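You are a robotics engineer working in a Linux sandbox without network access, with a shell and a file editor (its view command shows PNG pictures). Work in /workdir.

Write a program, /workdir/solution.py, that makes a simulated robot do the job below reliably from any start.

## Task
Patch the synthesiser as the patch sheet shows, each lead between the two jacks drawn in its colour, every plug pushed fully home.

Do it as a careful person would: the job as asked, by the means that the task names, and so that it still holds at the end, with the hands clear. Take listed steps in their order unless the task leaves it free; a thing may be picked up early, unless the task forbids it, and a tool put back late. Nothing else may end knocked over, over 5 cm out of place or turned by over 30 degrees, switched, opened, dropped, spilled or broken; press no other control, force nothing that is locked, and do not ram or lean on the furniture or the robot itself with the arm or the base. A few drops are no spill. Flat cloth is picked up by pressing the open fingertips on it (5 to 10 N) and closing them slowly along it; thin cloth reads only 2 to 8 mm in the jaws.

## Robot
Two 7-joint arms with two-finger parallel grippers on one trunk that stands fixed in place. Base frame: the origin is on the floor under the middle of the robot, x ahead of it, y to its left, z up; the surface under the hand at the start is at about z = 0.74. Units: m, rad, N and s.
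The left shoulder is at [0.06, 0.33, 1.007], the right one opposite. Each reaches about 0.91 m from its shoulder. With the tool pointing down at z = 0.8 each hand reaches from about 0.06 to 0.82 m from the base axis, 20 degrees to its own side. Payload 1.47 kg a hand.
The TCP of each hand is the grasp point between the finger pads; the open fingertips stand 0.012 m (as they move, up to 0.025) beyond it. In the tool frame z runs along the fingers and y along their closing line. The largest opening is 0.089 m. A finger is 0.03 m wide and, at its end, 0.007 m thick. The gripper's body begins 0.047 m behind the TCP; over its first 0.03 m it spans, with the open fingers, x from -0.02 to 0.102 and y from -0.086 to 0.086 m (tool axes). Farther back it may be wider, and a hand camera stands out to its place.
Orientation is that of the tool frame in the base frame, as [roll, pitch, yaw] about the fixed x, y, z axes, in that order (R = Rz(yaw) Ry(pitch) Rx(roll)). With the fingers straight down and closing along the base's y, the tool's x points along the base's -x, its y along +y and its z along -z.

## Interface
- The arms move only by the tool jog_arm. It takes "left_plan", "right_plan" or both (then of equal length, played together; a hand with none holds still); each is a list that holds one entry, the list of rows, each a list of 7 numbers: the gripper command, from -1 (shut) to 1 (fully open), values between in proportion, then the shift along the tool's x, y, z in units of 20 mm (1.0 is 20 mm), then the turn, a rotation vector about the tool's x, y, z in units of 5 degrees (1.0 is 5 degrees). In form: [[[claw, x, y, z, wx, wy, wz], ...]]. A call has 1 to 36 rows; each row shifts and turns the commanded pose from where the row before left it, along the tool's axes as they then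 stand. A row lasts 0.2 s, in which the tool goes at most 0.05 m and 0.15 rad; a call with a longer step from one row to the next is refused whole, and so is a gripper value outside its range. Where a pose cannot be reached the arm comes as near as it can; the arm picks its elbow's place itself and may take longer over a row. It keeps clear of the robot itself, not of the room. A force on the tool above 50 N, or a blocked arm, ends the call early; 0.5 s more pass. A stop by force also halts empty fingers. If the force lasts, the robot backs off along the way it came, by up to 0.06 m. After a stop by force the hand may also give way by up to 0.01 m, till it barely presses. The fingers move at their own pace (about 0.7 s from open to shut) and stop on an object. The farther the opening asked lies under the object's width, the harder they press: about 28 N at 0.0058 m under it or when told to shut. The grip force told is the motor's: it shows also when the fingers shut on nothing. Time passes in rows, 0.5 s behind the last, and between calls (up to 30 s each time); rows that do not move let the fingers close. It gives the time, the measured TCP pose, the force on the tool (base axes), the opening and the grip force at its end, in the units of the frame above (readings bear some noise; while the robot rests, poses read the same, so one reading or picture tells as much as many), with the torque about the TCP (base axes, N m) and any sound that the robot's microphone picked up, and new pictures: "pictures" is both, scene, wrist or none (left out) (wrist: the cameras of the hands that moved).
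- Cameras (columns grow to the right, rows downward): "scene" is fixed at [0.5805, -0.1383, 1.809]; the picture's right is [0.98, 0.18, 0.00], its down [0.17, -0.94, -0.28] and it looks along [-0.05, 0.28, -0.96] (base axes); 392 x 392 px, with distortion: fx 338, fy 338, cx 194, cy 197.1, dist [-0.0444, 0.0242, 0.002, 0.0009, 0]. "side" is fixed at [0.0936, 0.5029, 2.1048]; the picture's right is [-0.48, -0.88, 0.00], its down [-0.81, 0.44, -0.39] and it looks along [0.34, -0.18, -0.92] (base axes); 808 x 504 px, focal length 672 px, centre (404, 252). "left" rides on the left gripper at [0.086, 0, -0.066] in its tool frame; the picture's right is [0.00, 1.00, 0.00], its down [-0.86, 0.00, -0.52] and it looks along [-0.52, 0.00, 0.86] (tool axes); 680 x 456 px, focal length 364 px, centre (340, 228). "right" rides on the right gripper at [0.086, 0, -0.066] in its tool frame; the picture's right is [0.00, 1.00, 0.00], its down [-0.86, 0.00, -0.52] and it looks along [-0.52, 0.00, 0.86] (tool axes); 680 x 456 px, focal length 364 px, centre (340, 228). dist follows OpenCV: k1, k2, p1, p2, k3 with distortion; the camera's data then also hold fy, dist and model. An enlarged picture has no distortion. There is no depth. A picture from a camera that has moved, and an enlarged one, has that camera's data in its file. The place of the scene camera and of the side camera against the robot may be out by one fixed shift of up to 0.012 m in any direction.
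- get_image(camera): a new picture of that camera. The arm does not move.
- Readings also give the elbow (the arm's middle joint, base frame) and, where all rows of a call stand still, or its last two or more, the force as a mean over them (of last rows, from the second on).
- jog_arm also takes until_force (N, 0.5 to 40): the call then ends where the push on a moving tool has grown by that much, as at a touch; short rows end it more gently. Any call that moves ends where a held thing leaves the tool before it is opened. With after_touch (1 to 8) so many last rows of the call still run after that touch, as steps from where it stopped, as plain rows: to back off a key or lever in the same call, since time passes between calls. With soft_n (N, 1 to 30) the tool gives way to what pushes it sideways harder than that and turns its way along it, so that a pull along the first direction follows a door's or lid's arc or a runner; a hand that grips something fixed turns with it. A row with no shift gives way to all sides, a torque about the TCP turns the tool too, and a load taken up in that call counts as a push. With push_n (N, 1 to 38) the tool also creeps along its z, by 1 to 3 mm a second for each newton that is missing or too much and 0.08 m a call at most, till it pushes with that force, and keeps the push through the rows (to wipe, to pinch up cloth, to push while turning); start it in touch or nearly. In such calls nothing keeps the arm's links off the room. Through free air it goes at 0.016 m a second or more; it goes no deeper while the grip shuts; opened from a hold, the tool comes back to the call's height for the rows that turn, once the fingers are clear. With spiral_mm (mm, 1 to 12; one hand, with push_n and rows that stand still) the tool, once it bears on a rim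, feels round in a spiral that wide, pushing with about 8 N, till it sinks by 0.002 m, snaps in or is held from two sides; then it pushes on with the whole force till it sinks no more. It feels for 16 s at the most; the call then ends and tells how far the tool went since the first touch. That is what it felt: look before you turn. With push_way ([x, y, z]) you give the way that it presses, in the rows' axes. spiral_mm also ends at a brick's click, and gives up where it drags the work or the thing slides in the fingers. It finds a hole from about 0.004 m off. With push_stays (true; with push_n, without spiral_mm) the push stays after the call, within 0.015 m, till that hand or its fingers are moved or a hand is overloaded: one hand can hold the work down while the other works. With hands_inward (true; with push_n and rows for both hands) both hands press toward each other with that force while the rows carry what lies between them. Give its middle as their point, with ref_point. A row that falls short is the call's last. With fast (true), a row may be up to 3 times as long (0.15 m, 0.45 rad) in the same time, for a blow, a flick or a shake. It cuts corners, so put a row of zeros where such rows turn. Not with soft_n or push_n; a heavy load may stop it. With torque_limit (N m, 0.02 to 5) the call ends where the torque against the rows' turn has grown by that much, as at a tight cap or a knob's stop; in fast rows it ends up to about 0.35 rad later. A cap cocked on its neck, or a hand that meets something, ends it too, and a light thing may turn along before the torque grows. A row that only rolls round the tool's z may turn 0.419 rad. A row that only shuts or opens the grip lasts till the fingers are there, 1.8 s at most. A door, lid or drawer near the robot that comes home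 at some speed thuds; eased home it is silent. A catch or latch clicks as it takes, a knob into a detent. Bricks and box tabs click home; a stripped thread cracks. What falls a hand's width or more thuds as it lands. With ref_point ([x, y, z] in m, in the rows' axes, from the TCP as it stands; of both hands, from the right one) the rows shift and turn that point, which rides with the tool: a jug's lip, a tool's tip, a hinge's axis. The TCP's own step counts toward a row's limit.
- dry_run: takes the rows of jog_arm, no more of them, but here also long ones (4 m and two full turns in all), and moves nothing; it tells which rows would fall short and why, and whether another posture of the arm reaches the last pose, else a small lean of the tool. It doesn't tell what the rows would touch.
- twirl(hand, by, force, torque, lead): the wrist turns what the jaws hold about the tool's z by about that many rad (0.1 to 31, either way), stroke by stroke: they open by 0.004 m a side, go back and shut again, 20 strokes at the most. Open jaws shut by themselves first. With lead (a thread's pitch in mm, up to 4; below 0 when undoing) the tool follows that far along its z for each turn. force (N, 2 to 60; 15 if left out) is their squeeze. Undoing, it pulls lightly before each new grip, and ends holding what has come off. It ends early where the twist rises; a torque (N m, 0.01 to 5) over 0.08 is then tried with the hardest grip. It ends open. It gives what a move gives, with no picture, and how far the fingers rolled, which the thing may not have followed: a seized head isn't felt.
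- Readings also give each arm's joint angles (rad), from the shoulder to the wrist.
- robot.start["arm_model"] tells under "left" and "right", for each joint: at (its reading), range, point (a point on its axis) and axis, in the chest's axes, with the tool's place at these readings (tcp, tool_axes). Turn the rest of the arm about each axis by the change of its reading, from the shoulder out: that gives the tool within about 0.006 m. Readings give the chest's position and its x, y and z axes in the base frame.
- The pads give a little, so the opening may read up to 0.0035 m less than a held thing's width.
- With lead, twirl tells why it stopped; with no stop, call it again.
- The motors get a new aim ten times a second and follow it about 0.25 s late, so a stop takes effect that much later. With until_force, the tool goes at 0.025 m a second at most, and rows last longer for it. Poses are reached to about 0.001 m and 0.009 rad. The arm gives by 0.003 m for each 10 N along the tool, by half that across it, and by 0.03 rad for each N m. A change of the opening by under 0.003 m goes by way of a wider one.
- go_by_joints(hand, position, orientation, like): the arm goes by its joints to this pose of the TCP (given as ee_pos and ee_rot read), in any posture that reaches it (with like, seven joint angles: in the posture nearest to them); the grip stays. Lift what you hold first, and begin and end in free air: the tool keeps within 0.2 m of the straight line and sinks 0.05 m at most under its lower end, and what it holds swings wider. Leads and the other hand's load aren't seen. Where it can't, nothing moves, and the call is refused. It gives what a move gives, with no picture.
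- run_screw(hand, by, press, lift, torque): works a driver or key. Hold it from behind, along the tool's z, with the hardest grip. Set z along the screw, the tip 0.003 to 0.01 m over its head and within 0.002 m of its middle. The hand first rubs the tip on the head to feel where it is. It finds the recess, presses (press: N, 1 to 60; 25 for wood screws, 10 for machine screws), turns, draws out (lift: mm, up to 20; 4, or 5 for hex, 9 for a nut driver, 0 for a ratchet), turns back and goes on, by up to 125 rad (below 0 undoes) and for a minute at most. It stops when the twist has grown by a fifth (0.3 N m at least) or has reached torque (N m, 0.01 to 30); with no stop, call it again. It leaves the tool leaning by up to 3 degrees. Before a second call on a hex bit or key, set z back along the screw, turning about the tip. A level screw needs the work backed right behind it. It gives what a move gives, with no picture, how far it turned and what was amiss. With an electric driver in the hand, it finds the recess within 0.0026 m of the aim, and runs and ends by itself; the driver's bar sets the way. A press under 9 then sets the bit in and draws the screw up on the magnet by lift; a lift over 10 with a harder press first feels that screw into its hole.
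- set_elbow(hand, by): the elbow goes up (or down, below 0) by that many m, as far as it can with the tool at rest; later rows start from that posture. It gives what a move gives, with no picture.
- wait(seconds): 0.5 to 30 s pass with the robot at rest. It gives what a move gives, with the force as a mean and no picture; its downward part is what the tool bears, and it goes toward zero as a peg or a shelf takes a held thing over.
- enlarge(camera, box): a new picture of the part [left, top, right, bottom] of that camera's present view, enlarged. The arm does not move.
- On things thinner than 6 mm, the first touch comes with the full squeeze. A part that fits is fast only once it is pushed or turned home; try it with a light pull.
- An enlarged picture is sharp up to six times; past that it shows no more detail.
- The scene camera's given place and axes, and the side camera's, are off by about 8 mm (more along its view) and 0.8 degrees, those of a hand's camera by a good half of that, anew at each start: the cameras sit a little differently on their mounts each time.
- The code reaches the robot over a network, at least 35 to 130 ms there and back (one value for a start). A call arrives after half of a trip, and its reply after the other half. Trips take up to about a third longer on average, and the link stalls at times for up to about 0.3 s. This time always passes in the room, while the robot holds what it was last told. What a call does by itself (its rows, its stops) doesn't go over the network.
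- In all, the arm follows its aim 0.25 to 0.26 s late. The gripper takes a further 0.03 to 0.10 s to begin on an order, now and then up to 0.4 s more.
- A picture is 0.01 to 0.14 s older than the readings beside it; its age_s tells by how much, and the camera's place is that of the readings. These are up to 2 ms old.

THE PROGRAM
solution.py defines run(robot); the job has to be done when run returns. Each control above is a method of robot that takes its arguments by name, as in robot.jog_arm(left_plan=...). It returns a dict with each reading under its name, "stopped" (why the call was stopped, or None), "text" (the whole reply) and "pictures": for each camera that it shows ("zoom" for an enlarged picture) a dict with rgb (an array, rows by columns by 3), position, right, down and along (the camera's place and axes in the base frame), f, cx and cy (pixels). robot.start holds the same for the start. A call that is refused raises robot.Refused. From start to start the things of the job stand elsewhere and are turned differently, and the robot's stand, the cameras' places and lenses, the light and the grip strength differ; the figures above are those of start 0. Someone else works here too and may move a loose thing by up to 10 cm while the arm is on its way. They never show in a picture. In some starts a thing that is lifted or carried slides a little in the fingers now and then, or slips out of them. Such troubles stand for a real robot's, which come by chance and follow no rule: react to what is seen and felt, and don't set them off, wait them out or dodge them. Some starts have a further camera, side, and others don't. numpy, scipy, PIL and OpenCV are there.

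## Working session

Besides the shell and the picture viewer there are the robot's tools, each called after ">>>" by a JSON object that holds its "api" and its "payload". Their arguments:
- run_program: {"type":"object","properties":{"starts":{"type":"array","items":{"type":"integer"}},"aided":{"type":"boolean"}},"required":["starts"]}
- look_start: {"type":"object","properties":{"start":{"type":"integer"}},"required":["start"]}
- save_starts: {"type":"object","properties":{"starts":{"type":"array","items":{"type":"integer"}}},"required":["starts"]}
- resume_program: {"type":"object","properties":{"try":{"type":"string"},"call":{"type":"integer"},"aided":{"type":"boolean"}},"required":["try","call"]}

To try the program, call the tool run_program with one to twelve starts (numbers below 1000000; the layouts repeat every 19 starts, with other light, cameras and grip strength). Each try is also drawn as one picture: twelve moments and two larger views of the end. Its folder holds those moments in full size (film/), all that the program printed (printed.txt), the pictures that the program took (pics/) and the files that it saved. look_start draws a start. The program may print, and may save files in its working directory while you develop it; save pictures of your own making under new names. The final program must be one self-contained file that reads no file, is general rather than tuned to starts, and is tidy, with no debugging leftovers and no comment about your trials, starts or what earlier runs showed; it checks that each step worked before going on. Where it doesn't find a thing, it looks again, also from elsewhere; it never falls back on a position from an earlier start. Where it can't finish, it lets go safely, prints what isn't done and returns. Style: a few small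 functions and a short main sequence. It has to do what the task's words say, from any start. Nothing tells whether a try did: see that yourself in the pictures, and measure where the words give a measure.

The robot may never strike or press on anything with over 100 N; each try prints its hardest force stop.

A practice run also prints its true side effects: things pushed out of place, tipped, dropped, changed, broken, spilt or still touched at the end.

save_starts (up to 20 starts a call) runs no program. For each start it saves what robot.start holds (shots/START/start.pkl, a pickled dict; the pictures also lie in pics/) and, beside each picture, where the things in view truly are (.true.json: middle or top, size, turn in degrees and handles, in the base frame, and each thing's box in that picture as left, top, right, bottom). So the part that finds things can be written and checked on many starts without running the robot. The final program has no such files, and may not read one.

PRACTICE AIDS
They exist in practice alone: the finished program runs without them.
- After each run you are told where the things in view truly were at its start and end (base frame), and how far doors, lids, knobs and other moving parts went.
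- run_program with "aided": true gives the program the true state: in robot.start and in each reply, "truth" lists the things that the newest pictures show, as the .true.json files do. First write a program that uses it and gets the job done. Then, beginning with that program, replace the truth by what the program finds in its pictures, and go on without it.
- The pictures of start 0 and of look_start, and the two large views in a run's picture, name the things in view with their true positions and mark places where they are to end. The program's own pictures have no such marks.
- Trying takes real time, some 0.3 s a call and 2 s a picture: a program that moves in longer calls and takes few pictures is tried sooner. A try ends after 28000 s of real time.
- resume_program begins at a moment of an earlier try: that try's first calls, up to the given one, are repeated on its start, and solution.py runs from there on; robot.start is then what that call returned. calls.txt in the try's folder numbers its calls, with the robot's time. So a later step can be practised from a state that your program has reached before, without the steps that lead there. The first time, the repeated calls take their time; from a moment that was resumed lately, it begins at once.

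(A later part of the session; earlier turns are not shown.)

View /workdir/v/a.png

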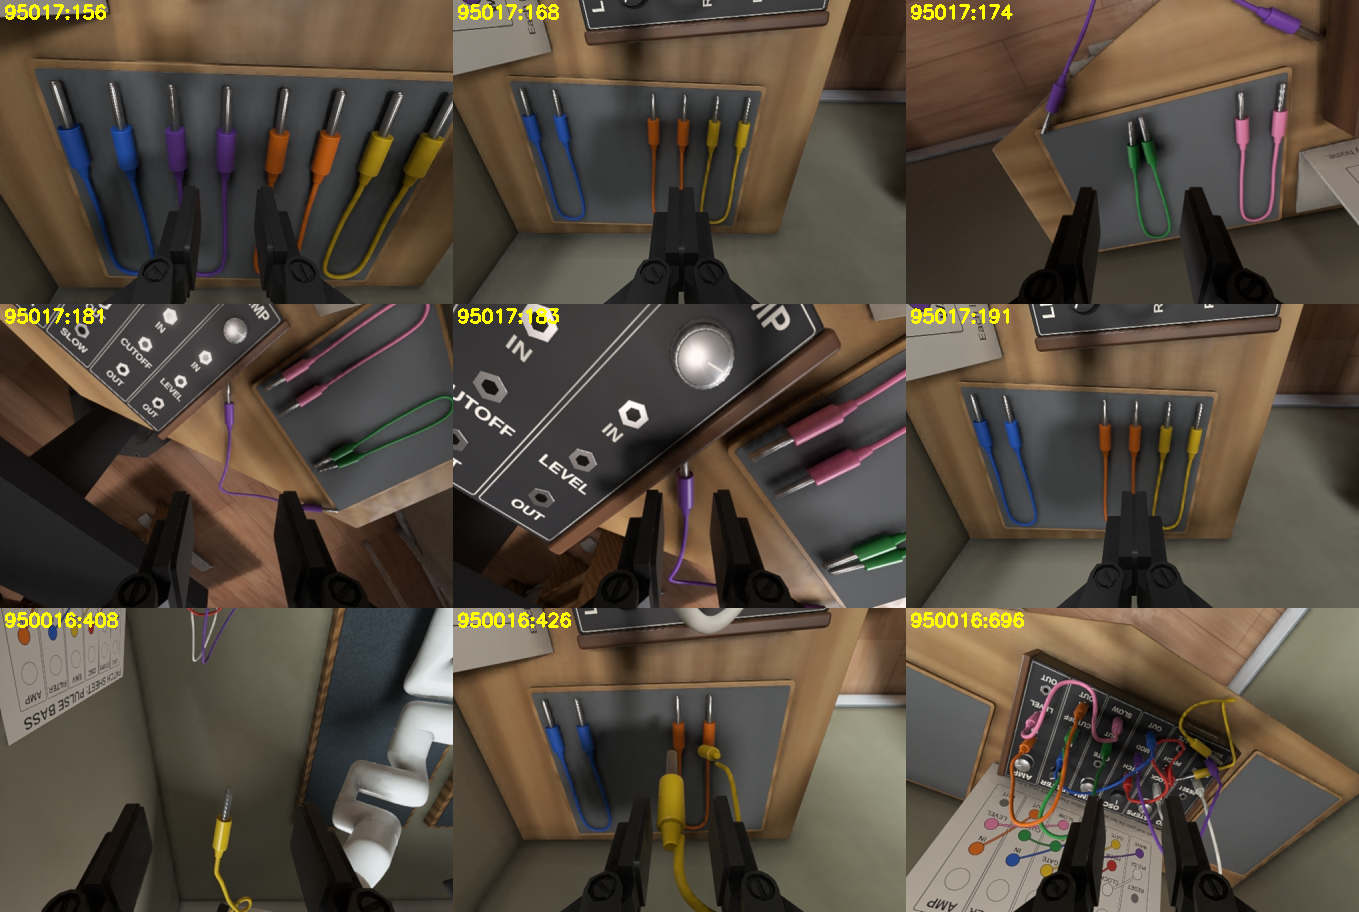

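>>> {"api": "run_program", "payload": {"starts": [608012,608015,608016,817012,817015,817016,608001,608003,608007,817008,817011,817017]}}

```text
start 608012: the program ran to its end; ended at 1006 s after 459 calls; force stops 0; side effects: none; picture: runs/044_start608012/film.png
truly, at the start (base frame, m): synthesiser cable middle [0.768, -0.2, 0.751]; synthesiser cable plug middle [0.667, -0.183, 0.754], turned -90.0 degrees; synthesiser cable plug middle [0.667, -0.217, 0.754], turned -90.0 degrees; synthesiser cable middle [0.642, 0.447, 0.751]; synthesiser cable plug middle [0.627, 0.346, 0.754], turned 1.0 degrees; synthesiser cable plug middle [0.661, 0.346, 0.754], turned 1.0 degrees; synthesiser cable middle [0.768, -0.338, 0.751]; synthesiser cable plug middle [0.667, -0.321, 0.754], turned -90.0 degrees; synthesiser cable plug middle [0.667, -0.355, 0.754], turned -90.0 degrees; synthesiser cable middle [0.504, 0.444, 0.751]; synthesiser cable plug middle [0.489, 0.344, 0.754], turned 1.0 degrees; synthesiser cable plug middle [0.523, 0.344, 0.754], turned 1.0 degrees; synthesiser cable middle [0.711, 0.448, 0.751]; synthesiser cable plug middle [0.696, 0.347, 0.754], turned 1.0 degrees; synthesiser cable plug middle [0.73, 0.348, 0.754], turned 1.0 degrees; synthesiser cable middle [0.768, -0.269, 0.751]
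truly, at the end (base frame, m): synthesiser cable middle [0.581, 0.196, 0.893]; synthesiser cable plug middle [0.595, 0.166, 0.795], turned 41.0 degrees; synthesiser cable plug middle [0.554, 0.214, 0.795], turned 124.0 degrees; synthesiser cable middle [0.558, 0.166, 0.888]; synthesiser cable plug middle [0.516, 0.211, 0.795], turned -61.0 degrees; synthesiser cable plug middle [0.561, 0.114, 0.795], turned -118.0 degrees; synthesiser cable middle [0.56, 0.165, 0.864]; synthesiser cable plug middle [0.598, 0.116, 0.795], turned 9.0 degrees; synthesiser cable plug middle [0.557, 0.164, 0.795], turned 120.0 degrees; synthesiser cable middle [0.573, 0.118, 0.888]; synthesiser cable plug middle [0.519, 0.161, 0.795], turned -63.0 degrees; synthesiser cable plug middle [0.602, 0.066, 0.795], turned -119.0 degrees; synthesiser cable middle [0.578, 0.072, 0.887]; synthesiser cable plug middle [0.523, 0.111, 0.795], turned -55.0 degrees; synthesiser cable plug middle [0.605, 0.017, 0.795], turned -123.0 degrees; synthesiser cable middle [0.581, 0.032, 0.892]
All leads are patched.

start 608015: the program ran to its end; ended at 1014 s after 455 calls; force stops 0; side effects: none; picture: runs/044_start608015/film.png
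truly, at the start (base frame, m): synthesiser cable middle [0.718, -0.201, 0.751]; synthesiser cable plug middle [0.617, -0.184, 0.754], turned -90.0 degrees; synthesiser cable plug middle [0.617, -0.217, 0.754], turned -90.0 degrees; synthesiser cable middle [0.58, 0.444, 0.751]; synthesiser cable plug middle [0.557, 0.345, 0.754], turned -4.0 degrees; synthesiser cable plug middle [0.591, 0.342, 0.754], turned -4.0 degrees; synthesiser cable middle [0.718, -0.339, 0.751]; synthesiser cable plug middle [0.617, -0.322, 0.754], turned -90.0 degrees; synthesiser cable plug middle [0.617, -0.355, 0.754], turned -90.0 degrees; synthesiser cable middle [0.443, 0.453, 0.751]; synthesiser cable plug middle [0.419, 0.354, 0.754], turned -4.0 degrees; synthesiser cable plug middle [0.453, 0.351, 0.754], turned -4.0 degrees; synthesiser cable middle [0.649, 0.439, 0.751]; synthesiser cable plug middle [0.626, 0.34, 0.754], turned -4.0 degrees; synthesiser cable plug middle [0.66, 0.338, 0.754], turned -4.0 degrees; synthesiser cable middle [0.718, -0.27, 0.751]
truly, at the end (base frame, m): synthesiser cable middle [0.527, 0.203, 0.894]; synthesiser cable plug middle [0.544, 0.174, 0.795], turned 45.0 degrees; synthesiser cable plug middle [0.5, 0.219, 0.795], turned 122.0 degrees; synthesiser cable middle [0.506, 0.172, 0.888]; synthesiser cable plug middle [0.462, 0.214, 0.795], turned -58.0 degrees; synthesiser cable plug middle [0.512, 0.119, 0.795], turned -120.0 degrees; synthesiser cable middle [0.489, 0.135, 0.834]; synthesiser cable plug middle [0.55, 0.124, 0.795], turned 12.0 degrees; synthesiser cable plug middle [0.506, 0.169, 0.795], turned 116.0 degrees; synthesiser cable middle [0.527, 0.128, 0.887]; synthesiser cable plug middle [0.468, 0.165, 0.795], turned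 -50.0 degrees; synthesiser cable plug middle [0.556, 0.074, 0.795], turned -124.0 degrees; synthesiser cable middle [0.533, 0.08, 0.887]; synthesiser cable plug middle [0.474, 0.115, 0.795], turned -61.0 degrees; synthesiser cable plug middle [0.562, 0.025, 0.795], turned -117.0 degrees; synthesiser cable middle [0.539, 0.032, 0.888]
All leads are patched.

start 608016: the program ran to its end; ended at 981 s after 465 calls; force stops 0; side effects: none; picture: runs/044_start608016/film.png
truly, at the start (base frame, m): synthesiser cable middle [0.818, -0.2, 0.751]; synthesiser cable plug middle [0.717, -0.183, 0.754], turned -90.0 degrees; synthesiser cable plug middle [0.717, -0.217, 0.754], turned -90.0 degrees; synthesiser cable middle [0.704, 0.453, 0.751]; synthesiser cable plug middle [0.69, 0.352, 0.754], turned 2.0 degrees; synthesiser cable plug middle [0.724, 0.353, 0.754], turned 2.0 degrees; synthesiser cable middle [0.818, -0.338, 0.751]; synthesiser cable plug middle [0.717, -0.321, 0.754], turned -90.0 degrees; synthesiser cable plug middle [0.717, -0.355, 0.754], turned -90.0 degrees; synthesiser cable middle [0.566, 0.449, 0.751]; synthesiser cable plug middle [0.552, 0.348, 0.754], turned 2.0 degrees; synthesiser cable plug middle [0.586, 0.349, 0.754], turned 2.0 degrees; synthesiser cable middle [0.773, 0.455, 0.751]; synthesiser cable plug middle [0.759, 0.354, 0.754], turned 2.0 degrees; synthesiser cable plug middle [0.793, 0.355, 0.754], turned 2.0 degrees; synthesiser cable middle [0.818, -0.269, 0.751]
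truly, at the end (base frame, m): synthesiser cable middle [0.639, 0.206, 0.894]; synthesiser cable plug middle [0.656, 0.177, 0.795], turned 38.0 degrees; synthesiser cable plug middle [0.614, 0.224, 0.795], turned 126.0 degrees; synthesiser cable middle [0.618, 0.178, 0.888]; synthesiser cable plug middle [0.576, 0.221, 0.795], turned -52.0 degrees; synthesiser cable plug middle [0.622, 0.124, 0.795], turned -123.0 degrees; synthesiser cable middle [0.617, 0.158, 0.831]; synthesiser cable plug middle [0.66, 0.127, 0.795], turned 10.0 degrees; synthesiser cable plug middle [0.618, 0.174, 0.795], turned 120.0 degrees; synthesiser cable middle [0.638, 0.129, 0.887]; synthesiser cable plug middle [0.58, 0.171, 0.795], turned -58.0 degrees; synthesiser cable plug middle [0.664, 0.077, 0.795], turned -121.0 degrees; synthesiser cable middle [0.637, 0.08, 0.888]; synthesiser cable plug middle [0.584, 0.121, 0.795], turned -68.0 degrees; synthesiser cable plug middle [0.668, 0.028, 0.795], turned -120.0 degrees; synthesiser cable middle [0.643, 0.036, 0.889]
All leads are patched.

start 817012: the program ran to its end; ended at 3765 s after 1753 calls; force stops 0; side effects: none; picture: runs/044_start817012/film.png
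truly, at the start (base frame, m): synthesiser cable middle [0.768, -0.201, 0.751]; synthesiser cable plug middle [0.667, -0.184, 0.754], turned -90.0 degrees; synthesiser cable plug middle [0.667, -0.217, 0.754], turned -90.0 degrees; synthesiser cable middle [0.642, 0.446, 0.751]; synthesiser cable plug middle [0.627, 0.346, 0.754], turned 1.0 degrees; synthesiser cable plug middle [0.661, 0.346, 0.754], turned 1.0 degrees; synthesiser cable middle [0.768, -0.339, 0.751]; synthesiser cable plug middle [0.667, -0.322, 0.754], turned -90.0 degrees; synthesiser cable plug middle [0.667, -0.355, 0.754], turned -90.0 degrees; synthesiser cable middle [0.504, 0.444, 0.751]; synthesiser cable plug middle [0.489, 0.343, 0.754], turned 1.0 degrees; synthesiser cable plug middle [0.523, 0.344, 0.754], turned 1.0 degrees; synthesiser cable middle [0.711, 0.447, 0.751]; synthesiser cable plug middle [0.696, 0.347, 0.754], turned 1.0 degrees; synthesiser cable plug middle [0.73, 0.347, 0.754], turned 1.0 degrees; synthesiser cable middle [0.768, -0.27, 0.751]
truly, at the end (base frame, m): synthesiser cable middle [0.665, 0.045, 0.891]; synthesiser cable plug middle [0.629, 0.028, 0.795], turned -49.0 degrees; synthesiser cable plug middle [0.671, 0.075, 0.795], turned 53.0 degrees; synthesiser cable middle [0.632, 0.051, 0.869]; synthesiser cable plug middle [0.663, 0.113, 0.795], turned -140.0 degrees; synthesiser cable plug middle [0.573, 0.055, 0.794], turned 159.0 degrees; synthesiser cable middle [0.606, 0.063, 0.83]; synthesiser cable plug middle [0.58, 0.018, 0.794], turned -75.0 degrees; synthesiser cable plug middle [0.622, 0.065, 0.794], turned 27.0 degrees; synthesiser cable middle [0.6, 0.018, 0.833]; synthesiser cable plug middle [0.614, 0.103, 0.794], turned -141.0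 degrees; synthesiser cable plug middle [0.532, 0.008, 0.793], turned -145.0 degrees; synthesiser cable middle [0.513, 0.042, 0.821]; synthesiser cable plug middle [0.565, 0.093, 0.794], turned -137.0 degrees; synthesiser cable plug middle [0.483, -0.002, 0.793], turned 159.0 degrees; synthesiser cable middle [0.497, 0.036, 0.808]
Trouble: a move was stopped.
Trouble: a move was stopped.
The orange lead is put aside: a move was stopped; a plug would not go into its jack.
Trouble: the fingers could not get down beside a plug.
Trouble: the fingers could not get down beside a plug.
Trouble: the fingers could not get down beside a plug.
Trouble: the fingers could not get down beside a plug.
Trouble: the fingers could not get down beside a plug.
Trouble: the fingers could not get down beside a plug.
Trouble: the fingers could not get down beside a plug.
Trouble: the fingers could not get down beside a plug.
Trouble: the fingers could not get down beside a plug.
Trouble: the fingers could not get down beside a plug.
Trouble: the fingers could not get down beside a plug.
The white lead is put aside: it was no longer where it had been seen.
Trouble: the fingers could not get down beside a plug.
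Trouble: the fingers could not get down beside a plug.
Trouble: the fingers could not get down beside a plug.
Trouble: the fingers could not get down beside a plug.
Trouble: the fingers could not get down beside a plug.
Trouble: the fingers could not get down beside a plug.
Trouble: the fingers could not get down beside a plug.
Trouble: the fingers could not get down beside a plug.
Trouble: the fingers could not get down beside a plug.
The red lead is put aside: the fingers could not get down beside a plug.
Trouble: the fingers could not get down beside a plug.
Trouble: the fingers could not get down beside a plug.
Trouble: the fingers could not get down beside a plug.
Trouble: the fingers could not get down beside a plug.
Trouble: the fingers could not get down beside a plug.
Trouble: the fingers could not get down beside a plug.
Trouble: the fingers could not get down beside a plug.
Trouble: the fingers could not get down beside a plug.
Trouble: the fingers could not get down beside a plug.
Pushed home but not made out in the last look: a plug of purple, red, yellow.
Not patched: white, red, purple, yellow, blue, green, pink, orange.

start 817015: the program ran to its end; ended at 1022 s after 471 calls; force stops 0; side effects: none; picture: runs/044_start817015/film.png
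truly, at the start (base frame, m): synthesiser cable middle [0.718, -0.201, 0.751]; synthesiser cable plug middle [0.617, -0.184, 0.754], turned -90.0 degrees; synthesiser cable plug middle [0.617, -0.217, 0.754], turned -90.0 degrees; synthesiser cable middle [0.58, 0.444, 0.751]; synthesiser cable plug middle [0.557, 0.345, 0.754], turned -4.0 degrees; synthesiser cable plug middle [0.591, 0.342, 0.754], turned -4.0 degrees; synthesiser cable middle [0.718, -0.339, 0.751]; synthesiser cable plug middle [0.617, -0.322, 0.754], turned -90.0 degrees; synthesiser cable plug middle [0.617, -0.355, 0.754], turned -90.0 degrees; synthesiser cable middle [0.443, 0.453, 0.751]; synthesiser cable plug middle [0.419, 0.354, 0.754], turned -4.0 degrees; synthesiser cable plug middle [0.453, 0.351, 0.754], turned -4.0 degrees; synthesiser cable middle [0.649, 0.439, 0.751]; synthesiser cable plug middle [0.626, 0.34, 0.754], turned -4.0 degrees; synthesiser cable plug middle [0.66, 0.338, 0.754], turned -4.0 degrees; synthesiser cable middle [0.718, -0.27, 0.751]
truly, at the end (base frame, m): synthesiser cable middle [0.532, 0.208, 0.892]; synthesiser cable plug middle [0.544, 0.174, 0.795], turned 47.0 degrees; synthesiser cable plug middle [0.5, 0.219, 0.795], turned 120.0 degrees; synthesiser cable middle [0.515, 0.177, 0.883]; synthesiser cable plug middle [0.462, 0.214, 0.795], turned -56.0 degrees; synthesiser cable plug middle [0.512, 0.119, 0.795], turned -118.0 degrees; synthesiser cable middle [0.505, 0.146, 0.836]; synthesiser cable plug middle [0.55, 0.124, 0.795], turned 13.0 degrees; synthesiser cable plug middle [0.506, 0.169, 0.795], turned 119.0 degrees; synthesiser cable middle [0.527, 0.13, 0.886]; synthesiser cable plug middle [0.468, 0.165, 0.795], turned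 -58.0 degrees; synthesiser cable plug middle [0.556, 0.074, 0.795], turned -116.0 degrees; synthesiser cable middle [0.533, 0.08, 0.887]; synthesiser cable plug middle [0.474, 0.115, 0.795], turned -52.0 degrees; synthesiser cable plug middle [0.562, 0.025, 0.795], turned -119.0 degrees; synthesiser cable middle [0.536, 0.032, 0.888]
All leads are patched.

start 817016: the program ran to its end; ended at 1001 s after 458 calls; force stops 0; side effects: none; picture: runs/044_start817016/film.png
truly, at the start (base frame, m): synthesiser cable middle [0.818, -0.201, 0.751]; synthesiser cable plug middle [0.717, -0.184, 0.754], turned -90.0 degrees; synthesiser cable plug middle [0.717, -0.217, 0.754], turned -90.0 degrees; synthesiser cable middle [0.704, 0.453, 0.751]; synthesiser cable plug middle [0.69, 0.352, 0.754], turned 2.0 degrees; synthesiser cable plug middle [0.724, 0.353, 0.754], turned 2.0 degrees; synthesiser cable middle [0.818, -0.339, 0.751]; synthesiser cable plug middle [0.717, -0.322, 0.754], turned -90.0 degrees; synthesiser cable plug middle [0.717, -0.355, 0.754], turned -90.0 degrees; synthesiser cable middle [0.566, 0.449, 0.751]; synthesiser cable plug middle [0.552, 0.348, 0.754], turned 2.0 degrees; synthesiser cable plug middle [0.586, 0.349, 0.754], turned 2.0 degrees; synthesiser cable middle [0.773, 0.455, 0.751]; synthesiser cable plug middle [0.759, 0.354, 0.754], turned 2.0 degrees; synthesiser cable plug middle [0.793, 0.355, 0.754], turned 2.0 degrees; synthesiser cable middle [0.818, -0.27, 0.751]
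truly, at the end (base frame, m): synthesiser cable middle [0.644, 0.211, 0.892]; synthesiser cable plug middle [0.656, 0.177, 0.795], turned 37.0 degrees; synthesiser cable plug middle [0.614, 0.224, 0.795], turned 124.0 degrees; synthesiser cable middle [0.626, 0.181, 0.884]; synthesiser cable plug middle [0.576, 0.221, 0.795], turned -58.0 degrees; synthesiser cable plug middle [0.622, 0.124, 0.795], turned -119.0 degrees; synthesiser cable middle [0.606, 0.153, 0.829]; synthesiser cable plug middle [0.66, 0.127, 0.795], turned 12.0 degrees; synthesiser cable plug middle [0.618, 0.174, 0.795], turned 116.0 degrees; synthesiser cable middle [0.638, 0.133, 0.886]; synthesiser cable plug middle [0.58, 0.171, 0.795], turned -58.0 degrees; synthesiser cable plug middle [0.664, 0.077, 0.795], turned -119.0 degrees; synthesiser cable middle [0.642, 0.084, 0.886]; synthesiser cable plug middle [0.584, 0.121, 0.795], turned -56.0 degrees; synthesiser cable plug middle [0.668, 0.027, 0.795], turned -121.0 degrees; synthesiser cable middle [0.643, 0.042, 0.888]
All leads are patched.

start 608001: the program ran to its end; ended at 1091 s after 493 calls; force stops 0; side effects: none; picture: runs/044_start608001/film.png
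truly, at the start (base frame, m): synthesiser cable middle [0.718, -0.15, 0.751]; synthesiser cable plug middle [0.617, -0.133, 0.754], turned -90.0 degrees; synthesiser cable plug middle [0.617, -0.167, 0.754], turned -90.0 degrees; synthesiser cable middle [0.603, 0.503, 0.751]; synthesiser cable plug middle [0.587, 0.402, 0.754], turned 1.0 degrees; synthesiser cable plug middle [0.621, 0.402, 0.754], turned 1.0 degrees; synthesiser cable middle [0.718, -0.288, 0.751]; synthesiser cable plug middle [0.617, -0.271, 0.754], turned -90.0 degrees; synthesiser cable plug middle [0.617, -0.305, 0.754], turned -90.0 degrees; synthesiser cable middle [0.465, 0.501, 0.751]; synthesiser cable plug middle [0.449, 0.4, 0.754], turned 1.0 degrees; synthesiser cable plug middle [0.483, 0.401, 0.754], turned 1.0 degrees; synthesiser cable middle [0.672, 0.503, 0.751]; synthesiser cable plug middle [0.656, 0.403, 0.754], turned 1.0 degrees; synthesiser cable plug middle [0.69, 0.403, 0.754], turned 1.0 degrees; synthesiser cable middle [0.718, -0.219, 0.751]
truly, at the end (base frame, m): synthesiser cable middle [0.538, 0.252, 0.894]; synthesiser cable plug middle [0.553, 0.224, 0.795], turned 37.0 degrees; synthesiser cable plug middle [0.515, 0.274, 0.795], turned 117.0 degrees; synthesiser cable middle [0.514, 0.226, 0.889]; synthesiser cable plug middle [0.477, 0.273, 0.795], turned -62.0 degrees; synthesiser cable plug middle [0.515, 0.173, 0.795], turned -129.0 degrees; synthesiser cable middle [0.544, 0.204, 0.89]; synthesiser cable plug middle [0.553, 0.174, 0.795], turned 33.0 degrees; synthesiser cable plug middle [0.515, 0.224, 0.795], turned 126.0 degrees; synthesiser cable middle [0.529, 0.18, 0.887]; synthesiser cable plug middle [0.477, 0.223, 0.795], turned -58.0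 degrees; synthesiser cable plug middle [0.554, 0.124, 0.795], turned -130.0 degrees; synthesiser cable middle [0.533, 0.132, 0.886]; synthesiser cable plug middle [0.477, 0.173, 0.795], turned -64.0 degrees; synthesiser cable plug middle [0.554, 0.074, 0.795], turned -126.0 degrees; synthesiser cable middle [0.533, 0.085, 0.888]
All leads are patched.

start 608003: the program ran to its end; ended at 999 s after 459 calls; force stops 0; side effects: none; picture: runs/044_start608003/film.png
truly, at the start (base frame, m): synthesiser cable middle [0.818, -0.151, 0.751]; synthesiser cable plug middle [0.717, -0.134, 0.754], turned -90.0 degrees; synthesiser cable plug middle [0.717, -0.167, 0.754], turned -90.0 degrees; synthesiser cable middle [0.685, 0.496, 0.751]; synthesiser cable plug middle [0.669, 0.395, 0.754], turned 1.0 degrees; synthesiser cable plug middle [0.703, 0.395, 0.754], turned 1.0 degrees; synthesiser cable middle [0.818, -0.289, 0.751]; synthesiser cable plug middle [0.717, -0.272, 0.754], turned -90.0 degrees; synthesiser cable plug middle [0.717, -0.305, 0.754], turned -90.0 degrees; synthesiser cable middle [0.547, 0.494, 0.751]; synthesiser cable plug middle [0.531, 0.393, 0.754], turned 1.0 degrees; synthesiser cable plug middle [0.565, 0.394, 0.754], turned 1.0 degrees; synthesiser cable middle [0.754, 0.496, 0.751]; synthesiser cable plug middle [0.738, 0.396, 0.754], turned 1.0 degrees; synthesiser cable plug middle [0.772, 0.396, 0.754], turned 1.0 degrees; synthesiser cable middle [0.818, -0.22, 0.751]
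truly, at the end (base frame, m): synthesiser cable middle [0.642, 0.257, 0.891]; synthesiser cable plug middle [0.654, 0.219, 0.795], turned 32.0 degrees; synthesiser cable plug middle [0.612, 0.266, 0.795], turned 128.0 degrees; synthesiser cable middle [0.615, 0.219, 0.889]; synthesiser cable plug middle [0.574, 0.263, 0.795], turned -58.0 degrees; synthesiser cable plug middle [0.621, 0.166, 0.795], turned -121.0 degrees; synthesiser cable middle [0.643, 0.199, 0.891]; synthesiser cable plug middle [0.659, 0.17, 0.795], turned 31.0 degrees; synthesiser cable plug middle [0.617, 0.216, 0.795], turned 134.0 degrees; synthesiser cable middle [0.633, 0.174, 0.887]; synthesiser cable plug middle [0.579, 0.213, 0.795], turned -60.0 degrees; synthesiser cable plug middle [0.663, 0.12, 0.795], turned -119.0 degrees; synthesiser cable middle [0.638, 0.124, 0.888]; synthesiser cable plug middle [0.583, 0.163, 0.795], turned -59.0 degrees; synthesiser cable plug middle [0.667, 0.07, 0.795], turned -118.0 degrees; synthesiser cable middle [0.641, 0.084, 0.892]
All leads are patched.

start 608007: the program ran to its end; ended at 991 s after 452 calls; force stops 0; side effects: none; picture: runs/044_start608007/film.png
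truly, at the start (base frame, m): synthesiser cable middle [0.718, -0.101, 0.751]; synthesiser cable plug middle [0.617, -0.084, 0.754], turned -90.0 degrees; synthesiser cable plug middle [0.617, -0.117, 0.754], turned -90.0 degrees; synthesiser cable middle [0.645, 0.552, 0.751]; synthesiser cable plug middle [0.626, 0.452, 0.754], turned -1.0 degrees; synthesiser cable plug middle [0.66, 0.452, 0.754], turned -1.0 degrees; synthesiser cable middle [0.718, -0.239, 0.751]; synthesiser cable plug middle [0.617, -0.222, 0.754], turned -90.0 degrees; synthesiser cable plug middle [0.617, -0.255, 0.754], turned -90.0 degrees; synthesiser cable middle [0.507, 0.554, 0.751]; synthesiser cable plug middle [0.488, 0.454, 0.754], turned -1.0 degrees; synthesiser cable plug middle [0.522, 0.453, 0.754], turned -1.0 degrees; synthesiser cable middle [0.714, 0.551, 0.751]; synthesiser cable plug middle [0.695, 0.451, 0.754], turned -1.0 degrees; synthesiser cable plug middle [0.729, 0.451, 0.754], turned -1.0 degrees; synthesiser cable middle [0.718, -0.17, 0.751]
truly, at the end (base frame, m): synthesiser cable middle [0.554, 0.29, 0.894]; synthesiser cable plug middle [0.567, 0.26, 0.795], turned 33.0 degrees; synthesiser cable plug middle [0.529, 0.31, 0.795], turned 121.0 degrees; synthesiser cable middle [0.532, 0.262, 0.887]; synthesiser cable plug middle [0.491, 0.31, 0.795], turned -59.0 degrees; synthesiser cable plug middle [0.529, 0.21, 0.795], turned -128.0 degrees; synthesiser cable middle [0.558, 0.24, 0.89]; synthesiser cable plug middle [0.567, 0.21, 0.795], turned 37.0 degrees; synthesiser cable plug middle [0.529, 0.26, 0.795], turned 117.0 degrees; synthesiser cable middle [0.545, 0.214, 0.887]; synthesiser cable plug middle [0.491, 0.26, 0.795], turned -69.0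 degrees; synthesiser cable plug middle [0.567, 0.16, 0.795], turned -118.0 degrees; synthesiser cable middle [0.545, 0.168, 0.887]; synthesiser cable plug middle [0.491, 0.21, 0.795], turned -73.0 degrees; synthesiser cable plug middle [0.567, 0.11, 0.795], turned -122.0 degrees; synthesiser cable middle [0.546, 0.121, 0.888]
All leads are patched.

start 817008: the program ran to its end; ended at 997 s after 452 calls; force stops 0; side effects: none; picture: runs/044_start817008/film.png
truly, at the start (base frame, m): synthesiser cable middle [0.718, -0.101, 0.751]; synthesiser cable plug middle [0.617, -0.084, 0.754], turned -90.0 degrees; synthesiser cable plug middle [0.617, -0.117, 0.754], turned -90.0 degrees; synthesiser cable middle [0.59, 0.541, 0.751]; synthesiser cable plug middle [0.573, 0.44, 0.754], turned 0.0 degrees; synthesiser cable plug middle [0.606, 0.44, 0.754], turned 0.0 degrees; synthesiser cable middle [0.718, -0.239, 0.751]; synthesiser cable plug middle [0.617, -0.222, 0.754], turned -90.0 degrees; synthesiser cable plug middle [0.617, -0.255, 0.754], turned -90.0 degrees; synthesiser cable middle [0.452, 0.541, 0.751]; synthesiser cable plug middle [0.435, 0.44, 0.754], turned 0.0 degrees; synthesiser cable plug middle [0.468, 0.44, 0.754], turned 0.0 degrees; synthesiser cable middle [0.659, 0.541, 0.751]; synthesiser cable plug middle [0.642, 0.44, 0.754], turned 0.0 degrees; synthesiser cable plug middle [0.675, 0.44, 0.754], turned 0.0 degrees; synthesiser cable middle [0.718, -0.17, 0.751]
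truly, at the end (base frame, m): synthesiser cable middle [0.542, 0.296, 0.893]; synthesiser cable plug middle [0.556, 0.28, 0.795], turned 37.0 degrees; synthesiser cable plug middle [0.52, 0.331, 0.795], turned 122.0 degrees; synthesiser cable middle [0.522, 0.284, 0.887]; synthesiser cable plug middle [0.482, 0.331, 0.795], turned -68.0 degrees; synthesiser cable plug middle [0.518, 0.231, 0.795], turned -125.0 degrees; synthesiser cable middle [0.543, 0.276, 0.89]; synthesiser cable plug middle [0.555, 0.23, 0.795], turned 29.0 degrees; synthesiser cable plug middle [0.518, 0.281, 0.795], turned 125.0 degrees; synthesiser cable middle [0.533, 0.235, 0.887]; synthesiser cable plug middle [0.481, 0.281, 0.795], turned -60.0 degrees; synthesiser cable plug middle [0.554, 0.18, 0.795], turned -128.0 degrees; synthesiser cable middle [0.532, 0.188, 0.887]; synthesiser cable plug middle [0.48, 0.231, 0.795], turned -64.0 degrees; synthesiser cable plug middle [0.553, 0.13, 0.795], turned -127.0 degrees; synthesiser cable middle [0.533, 0.141, 0.888]
All leads are patched.

start 817011: the program ran to its end; ended at 997 s after 458 calls; force stops 0; side effects: none; picture: runs/044_start817011/film.png
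truly, at the start (base frame, m): synthesiser cable middle [0.818, -0.151, 0.751]; synthesiser cable plug middle [0.717, -0.134, 0.754], turned -90.0 degrees; synthesiser cable plug middle [0.717, -0.167, 0.754], turned -90.0 degrees; synthesiser cable middle [0.69, 0.491, 0.751]; synthesiser cable plug middle [0.673, 0.39, 0.754], turned 0.0 degrees; synthesiser cable plug middle [0.706, 0.39, 0.754], turned 0.0 degrees; synthesiser cable middle [0.818, -0.289, 0.751]; synthesiser cable plug middle [0.717, -0.272, 0.754], turned -90.0 degrees; synthesiser cable plug middle [0.717, -0.305, 0.754], turned -90.0 degrees; synthesiser cable middle [0.552, 0.491, 0.751]; synthesiser cable plug middle [0.535, 0.39, 0.754], turned 0.0 degrees; synthesiser cable plug middle [0.568, 0.39, 0.754], turned 0.0 degrees; synthesiser cable middle [0.759, 0.491, 0.751]; synthesiser cable plug middle [0.742, 0.39, 0.754], turned 0.0 degrees; synthesiser cable plug middle [0.775, 0.39, 0.754], turned 0.0 degrees; synthesiser cable middle [0.818, -0.22, 0.751]
truly, at the end (base frame, m): synthesiser cable middle [0.618, 0.254, 0.894]; synthesiser cable plug middle [0.639, 0.223, 0.795], turned 33.0 degrees; synthesiser cable plug middle [0.596, 0.269, 0.795], turned 126.0 degrees; synthesiser cable middle [0.598, 0.219, 0.888]; synthesiser cable plug middle [0.558, 0.265, 0.795], turned -57.0 degrees; synthesiser cable plug middle [0.606, 0.169, 0.795], turned -123.0 degrees; synthesiser cable middle [0.626, 0.204, 0.888]; synthesiser cable plug middle [0.643, 0.173, 0.795], turned 34.0 degrees; synthesiser cable plug middle [0.601, 0.219, 0.795], turned 131.0 degrees; synthesiser cable middle [0.614, 0.175, 0.888]; synthesiser cable plug middle [0.563, 0.216, 0.795], turned -59.0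 degrees; synthesiser cable plug middle [0.648, 0.123, 0.795], turned -121.0 degrees; synthesiser cable middle [0.624, 0.128, 0.887]; synthesiser cable plug middle [0.568, 0.166, 0.795], turned -55.0 degrees; synthesiser cable plug middle [0.653, 0.073, 0.795], turned -123.0 degrees; synthesiser cable middle [0.626, 0.081, 0.889]
All leads are patched.

start 817017: the program ran to its end; ended at 1007 s after 471 calls; force stops 0; side effects: none; picture: runs/044_start817017/film.png
truly, at the start (base frame, m): synthesiser cable middle [0.718, -0.151, 0.751]; synthesiser cable plug middle [0.617, -0.134, 0.754], turned -90.0 degrees; synthesiser cable plug middle [0.617, -0.167, 0.754], turned -90.0 degrees; synthesiser cable middle [0.625, 0.496, 0.751]; synthesiser cable plug middle [0.605, 0.396, 0.754], turned -2.0 degrees; synthesiser cable plug middle [0.638, 0.395, 0.754], turned -2.0 degrees; synthesiser cable middle [0.718, -0.289, 0.751]; synthesiser cable plug middle [0.617, -0.272, 0.754], turned -90.0 degrees; synthesiser cable plug middle [0.617, -0.305, 0.754], turned -90.0 degrees; synthesiser cable middle [0.487, 0.501, 0.751]; synthesiser cable plug middle [0.467, 0.401, 0.754], turned -2.0 degrees; synthesiser cable plug middle [0.501, 0.4, 0.754], turned -2.0 degrees; synthesiser cable middle [0.694, 0.494, 0.751]; synthesiser cable plug middle [0.674, 0.394, 0.754], turned -2.0 degrees; synthesiser cable plug middle [0.707, 0.393, 0.754], turned -2.0 degrees; synthesiser cable middle [0.718, -0.22, 0.751]
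truly, at the end (base frame, m): synthesiser cable middle [0.532, 0.26, 0.889]; synthesiser cable plug middle [0.539, 0.22, 0.795], turned 43.0 degrees; synthesiser cable plug middle [0.497, 0.267, 0.795], turned 126.0 degrees; synthesiser cable middle [0.505, 0.222, 0.886]; synthesiser cable plug middle [0.459, 0.264, 0.795], turned -54.0 degrees; synthesiser cable plug middle [0.505, 0.167, 0.795], turned -126.0 degrees; synthesiser cable middle [0.482, 0.178, 0.856]; synthesiser cable plug middle [0.543, 0.17, 0.795], turned 14.0 degrees; synthesiser cable plug middle [0.501, 0.217, 0.795], turned 115.0 degrees; synthesiser cable middle [0.517, 0.174, 0.888]; synthesiser cable plug middle [0.463, 0.214, 0.795], turned -54.0 degrees; synthesiser cable plug middle [0.547, 0.12, 0.795], turned -123.0 degrees; synthesiser cable middle [0.526, 0.128, 0.886]; synthesiser cable plug middle [0.467, 0.164, 0.795], turned -58.0 degrees; synthesiser cable plug middle [0.551, 0.07, 0.795], turned -121.0 degrees; synthesiser cable middle [0.529, 0.08, 0.888]
All leads are patched.
```

```bash
cd /workdir && cmp solution.py sol_v9.py && echo same && wc -l solution.py && ls | head -100 && cat ver.py
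```

```text
same
1120 solution.py
P.py
all.py
cal5.pkl
col.py
colchk.py
cols.pkl
e1.py
e2.py
e3.py
e4.py
e5.py
ed.py
el.py
hov.py
ins.py
insp.py
kin.py
lean.py
lg.py
lib0.py
lib1.py
mk.sh
mkres.py
mkres2.py
mksc.py
mkvar.py
mont.py
mvd.py
ov.py
pics
plot.py
redo.py
reg.pkl
reg.py
rp.py
runs
sh.py
shots
show.py
shp.py
sm.py
snag.py
sol_011.py
sol_017.py
sol_v7.py
sol_v8.py
sol_v9.py
solution.py
src
src_v1
src_v2
src_v3
src_v4
src_v5
src_v6
src_v7
src_v8
src_v9
start0
t1.py
t10.py
t11.py
t12.py
t13.py
t14.py
t15.py
t16.py
t17.py
t18.py
t19.py
t2.py
t20.py
t21.py
t22.py
t23.py
t24.py
t25.py
t26.py
t27.py
t28.py
t29.py
t3.py
t30.py
t31.py
t32.py
t4.py
t5.py
t6.py
t7.py
t8.py
t9.py
th.pkl
th.py
tones.py
tp.py
tp2.py
u.py
v
ver.py
from t30 import *
from multiprocessing import Pool
def one(run):
    cv2.setNumThreads(1); Vs=last_views(run); row=[]
    for n,v,G in Vs: v.relit()
    for k in(10,13,9,16,12,17):
        n,v,G=max(Vs,key=lambda x:foot(x[1],x[2][k],COL[k])+shape(x[1],x[2][k],COL[k])+2*np.linalg.norm((x[1].place-x[2][k])[:2]))
        a,b=v.pixels(G[k]),v.pixels(G[k]+P.UP*.028); u=P.unit(b-a); r=np.array([-u[1],u[0]]); s=1/3.
        M=np.column_stack([r*s,-u*s,a-r*s*52+u*s*105])
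        im=cv2.warpAffine(np.clip(v.rgb*1.3,0,255).astype(np.uint8)[...,::-1],M,(104,150),flags=cv2.WARP_INVERSE_MAP|cv2.INTER_CUBIC)
        for x in(0,94): cv2.line(im,(x,105),(x+10,105),(255,255,0),1)
        row.append(im)
    im=np.hstack(row+[np.zeros((150,8,3),np.uint8)]); cv2.putText(im,run.split('start')[1],(2,14),0,.5,(0,255,255),1)
    return im,(run,len(Vs),Vs[-1][0]==pics(run)[-1][0])
if __name__=='__main__':
    with Pool(2) as p: O=p.map(one,[d[5:] for d in sorted(glob.glob(f'runs/{sys.argv[1]}_*'))])
    I=[o[0] for o in O]; I+=[I[0]*0]*(len(I)%2); print([o[1] for o in O])
    cv2.imwrite('v/a.png',np.vstack([np.hstack(I[i:i+2]) for i in range(0,len(I),2)]))
```

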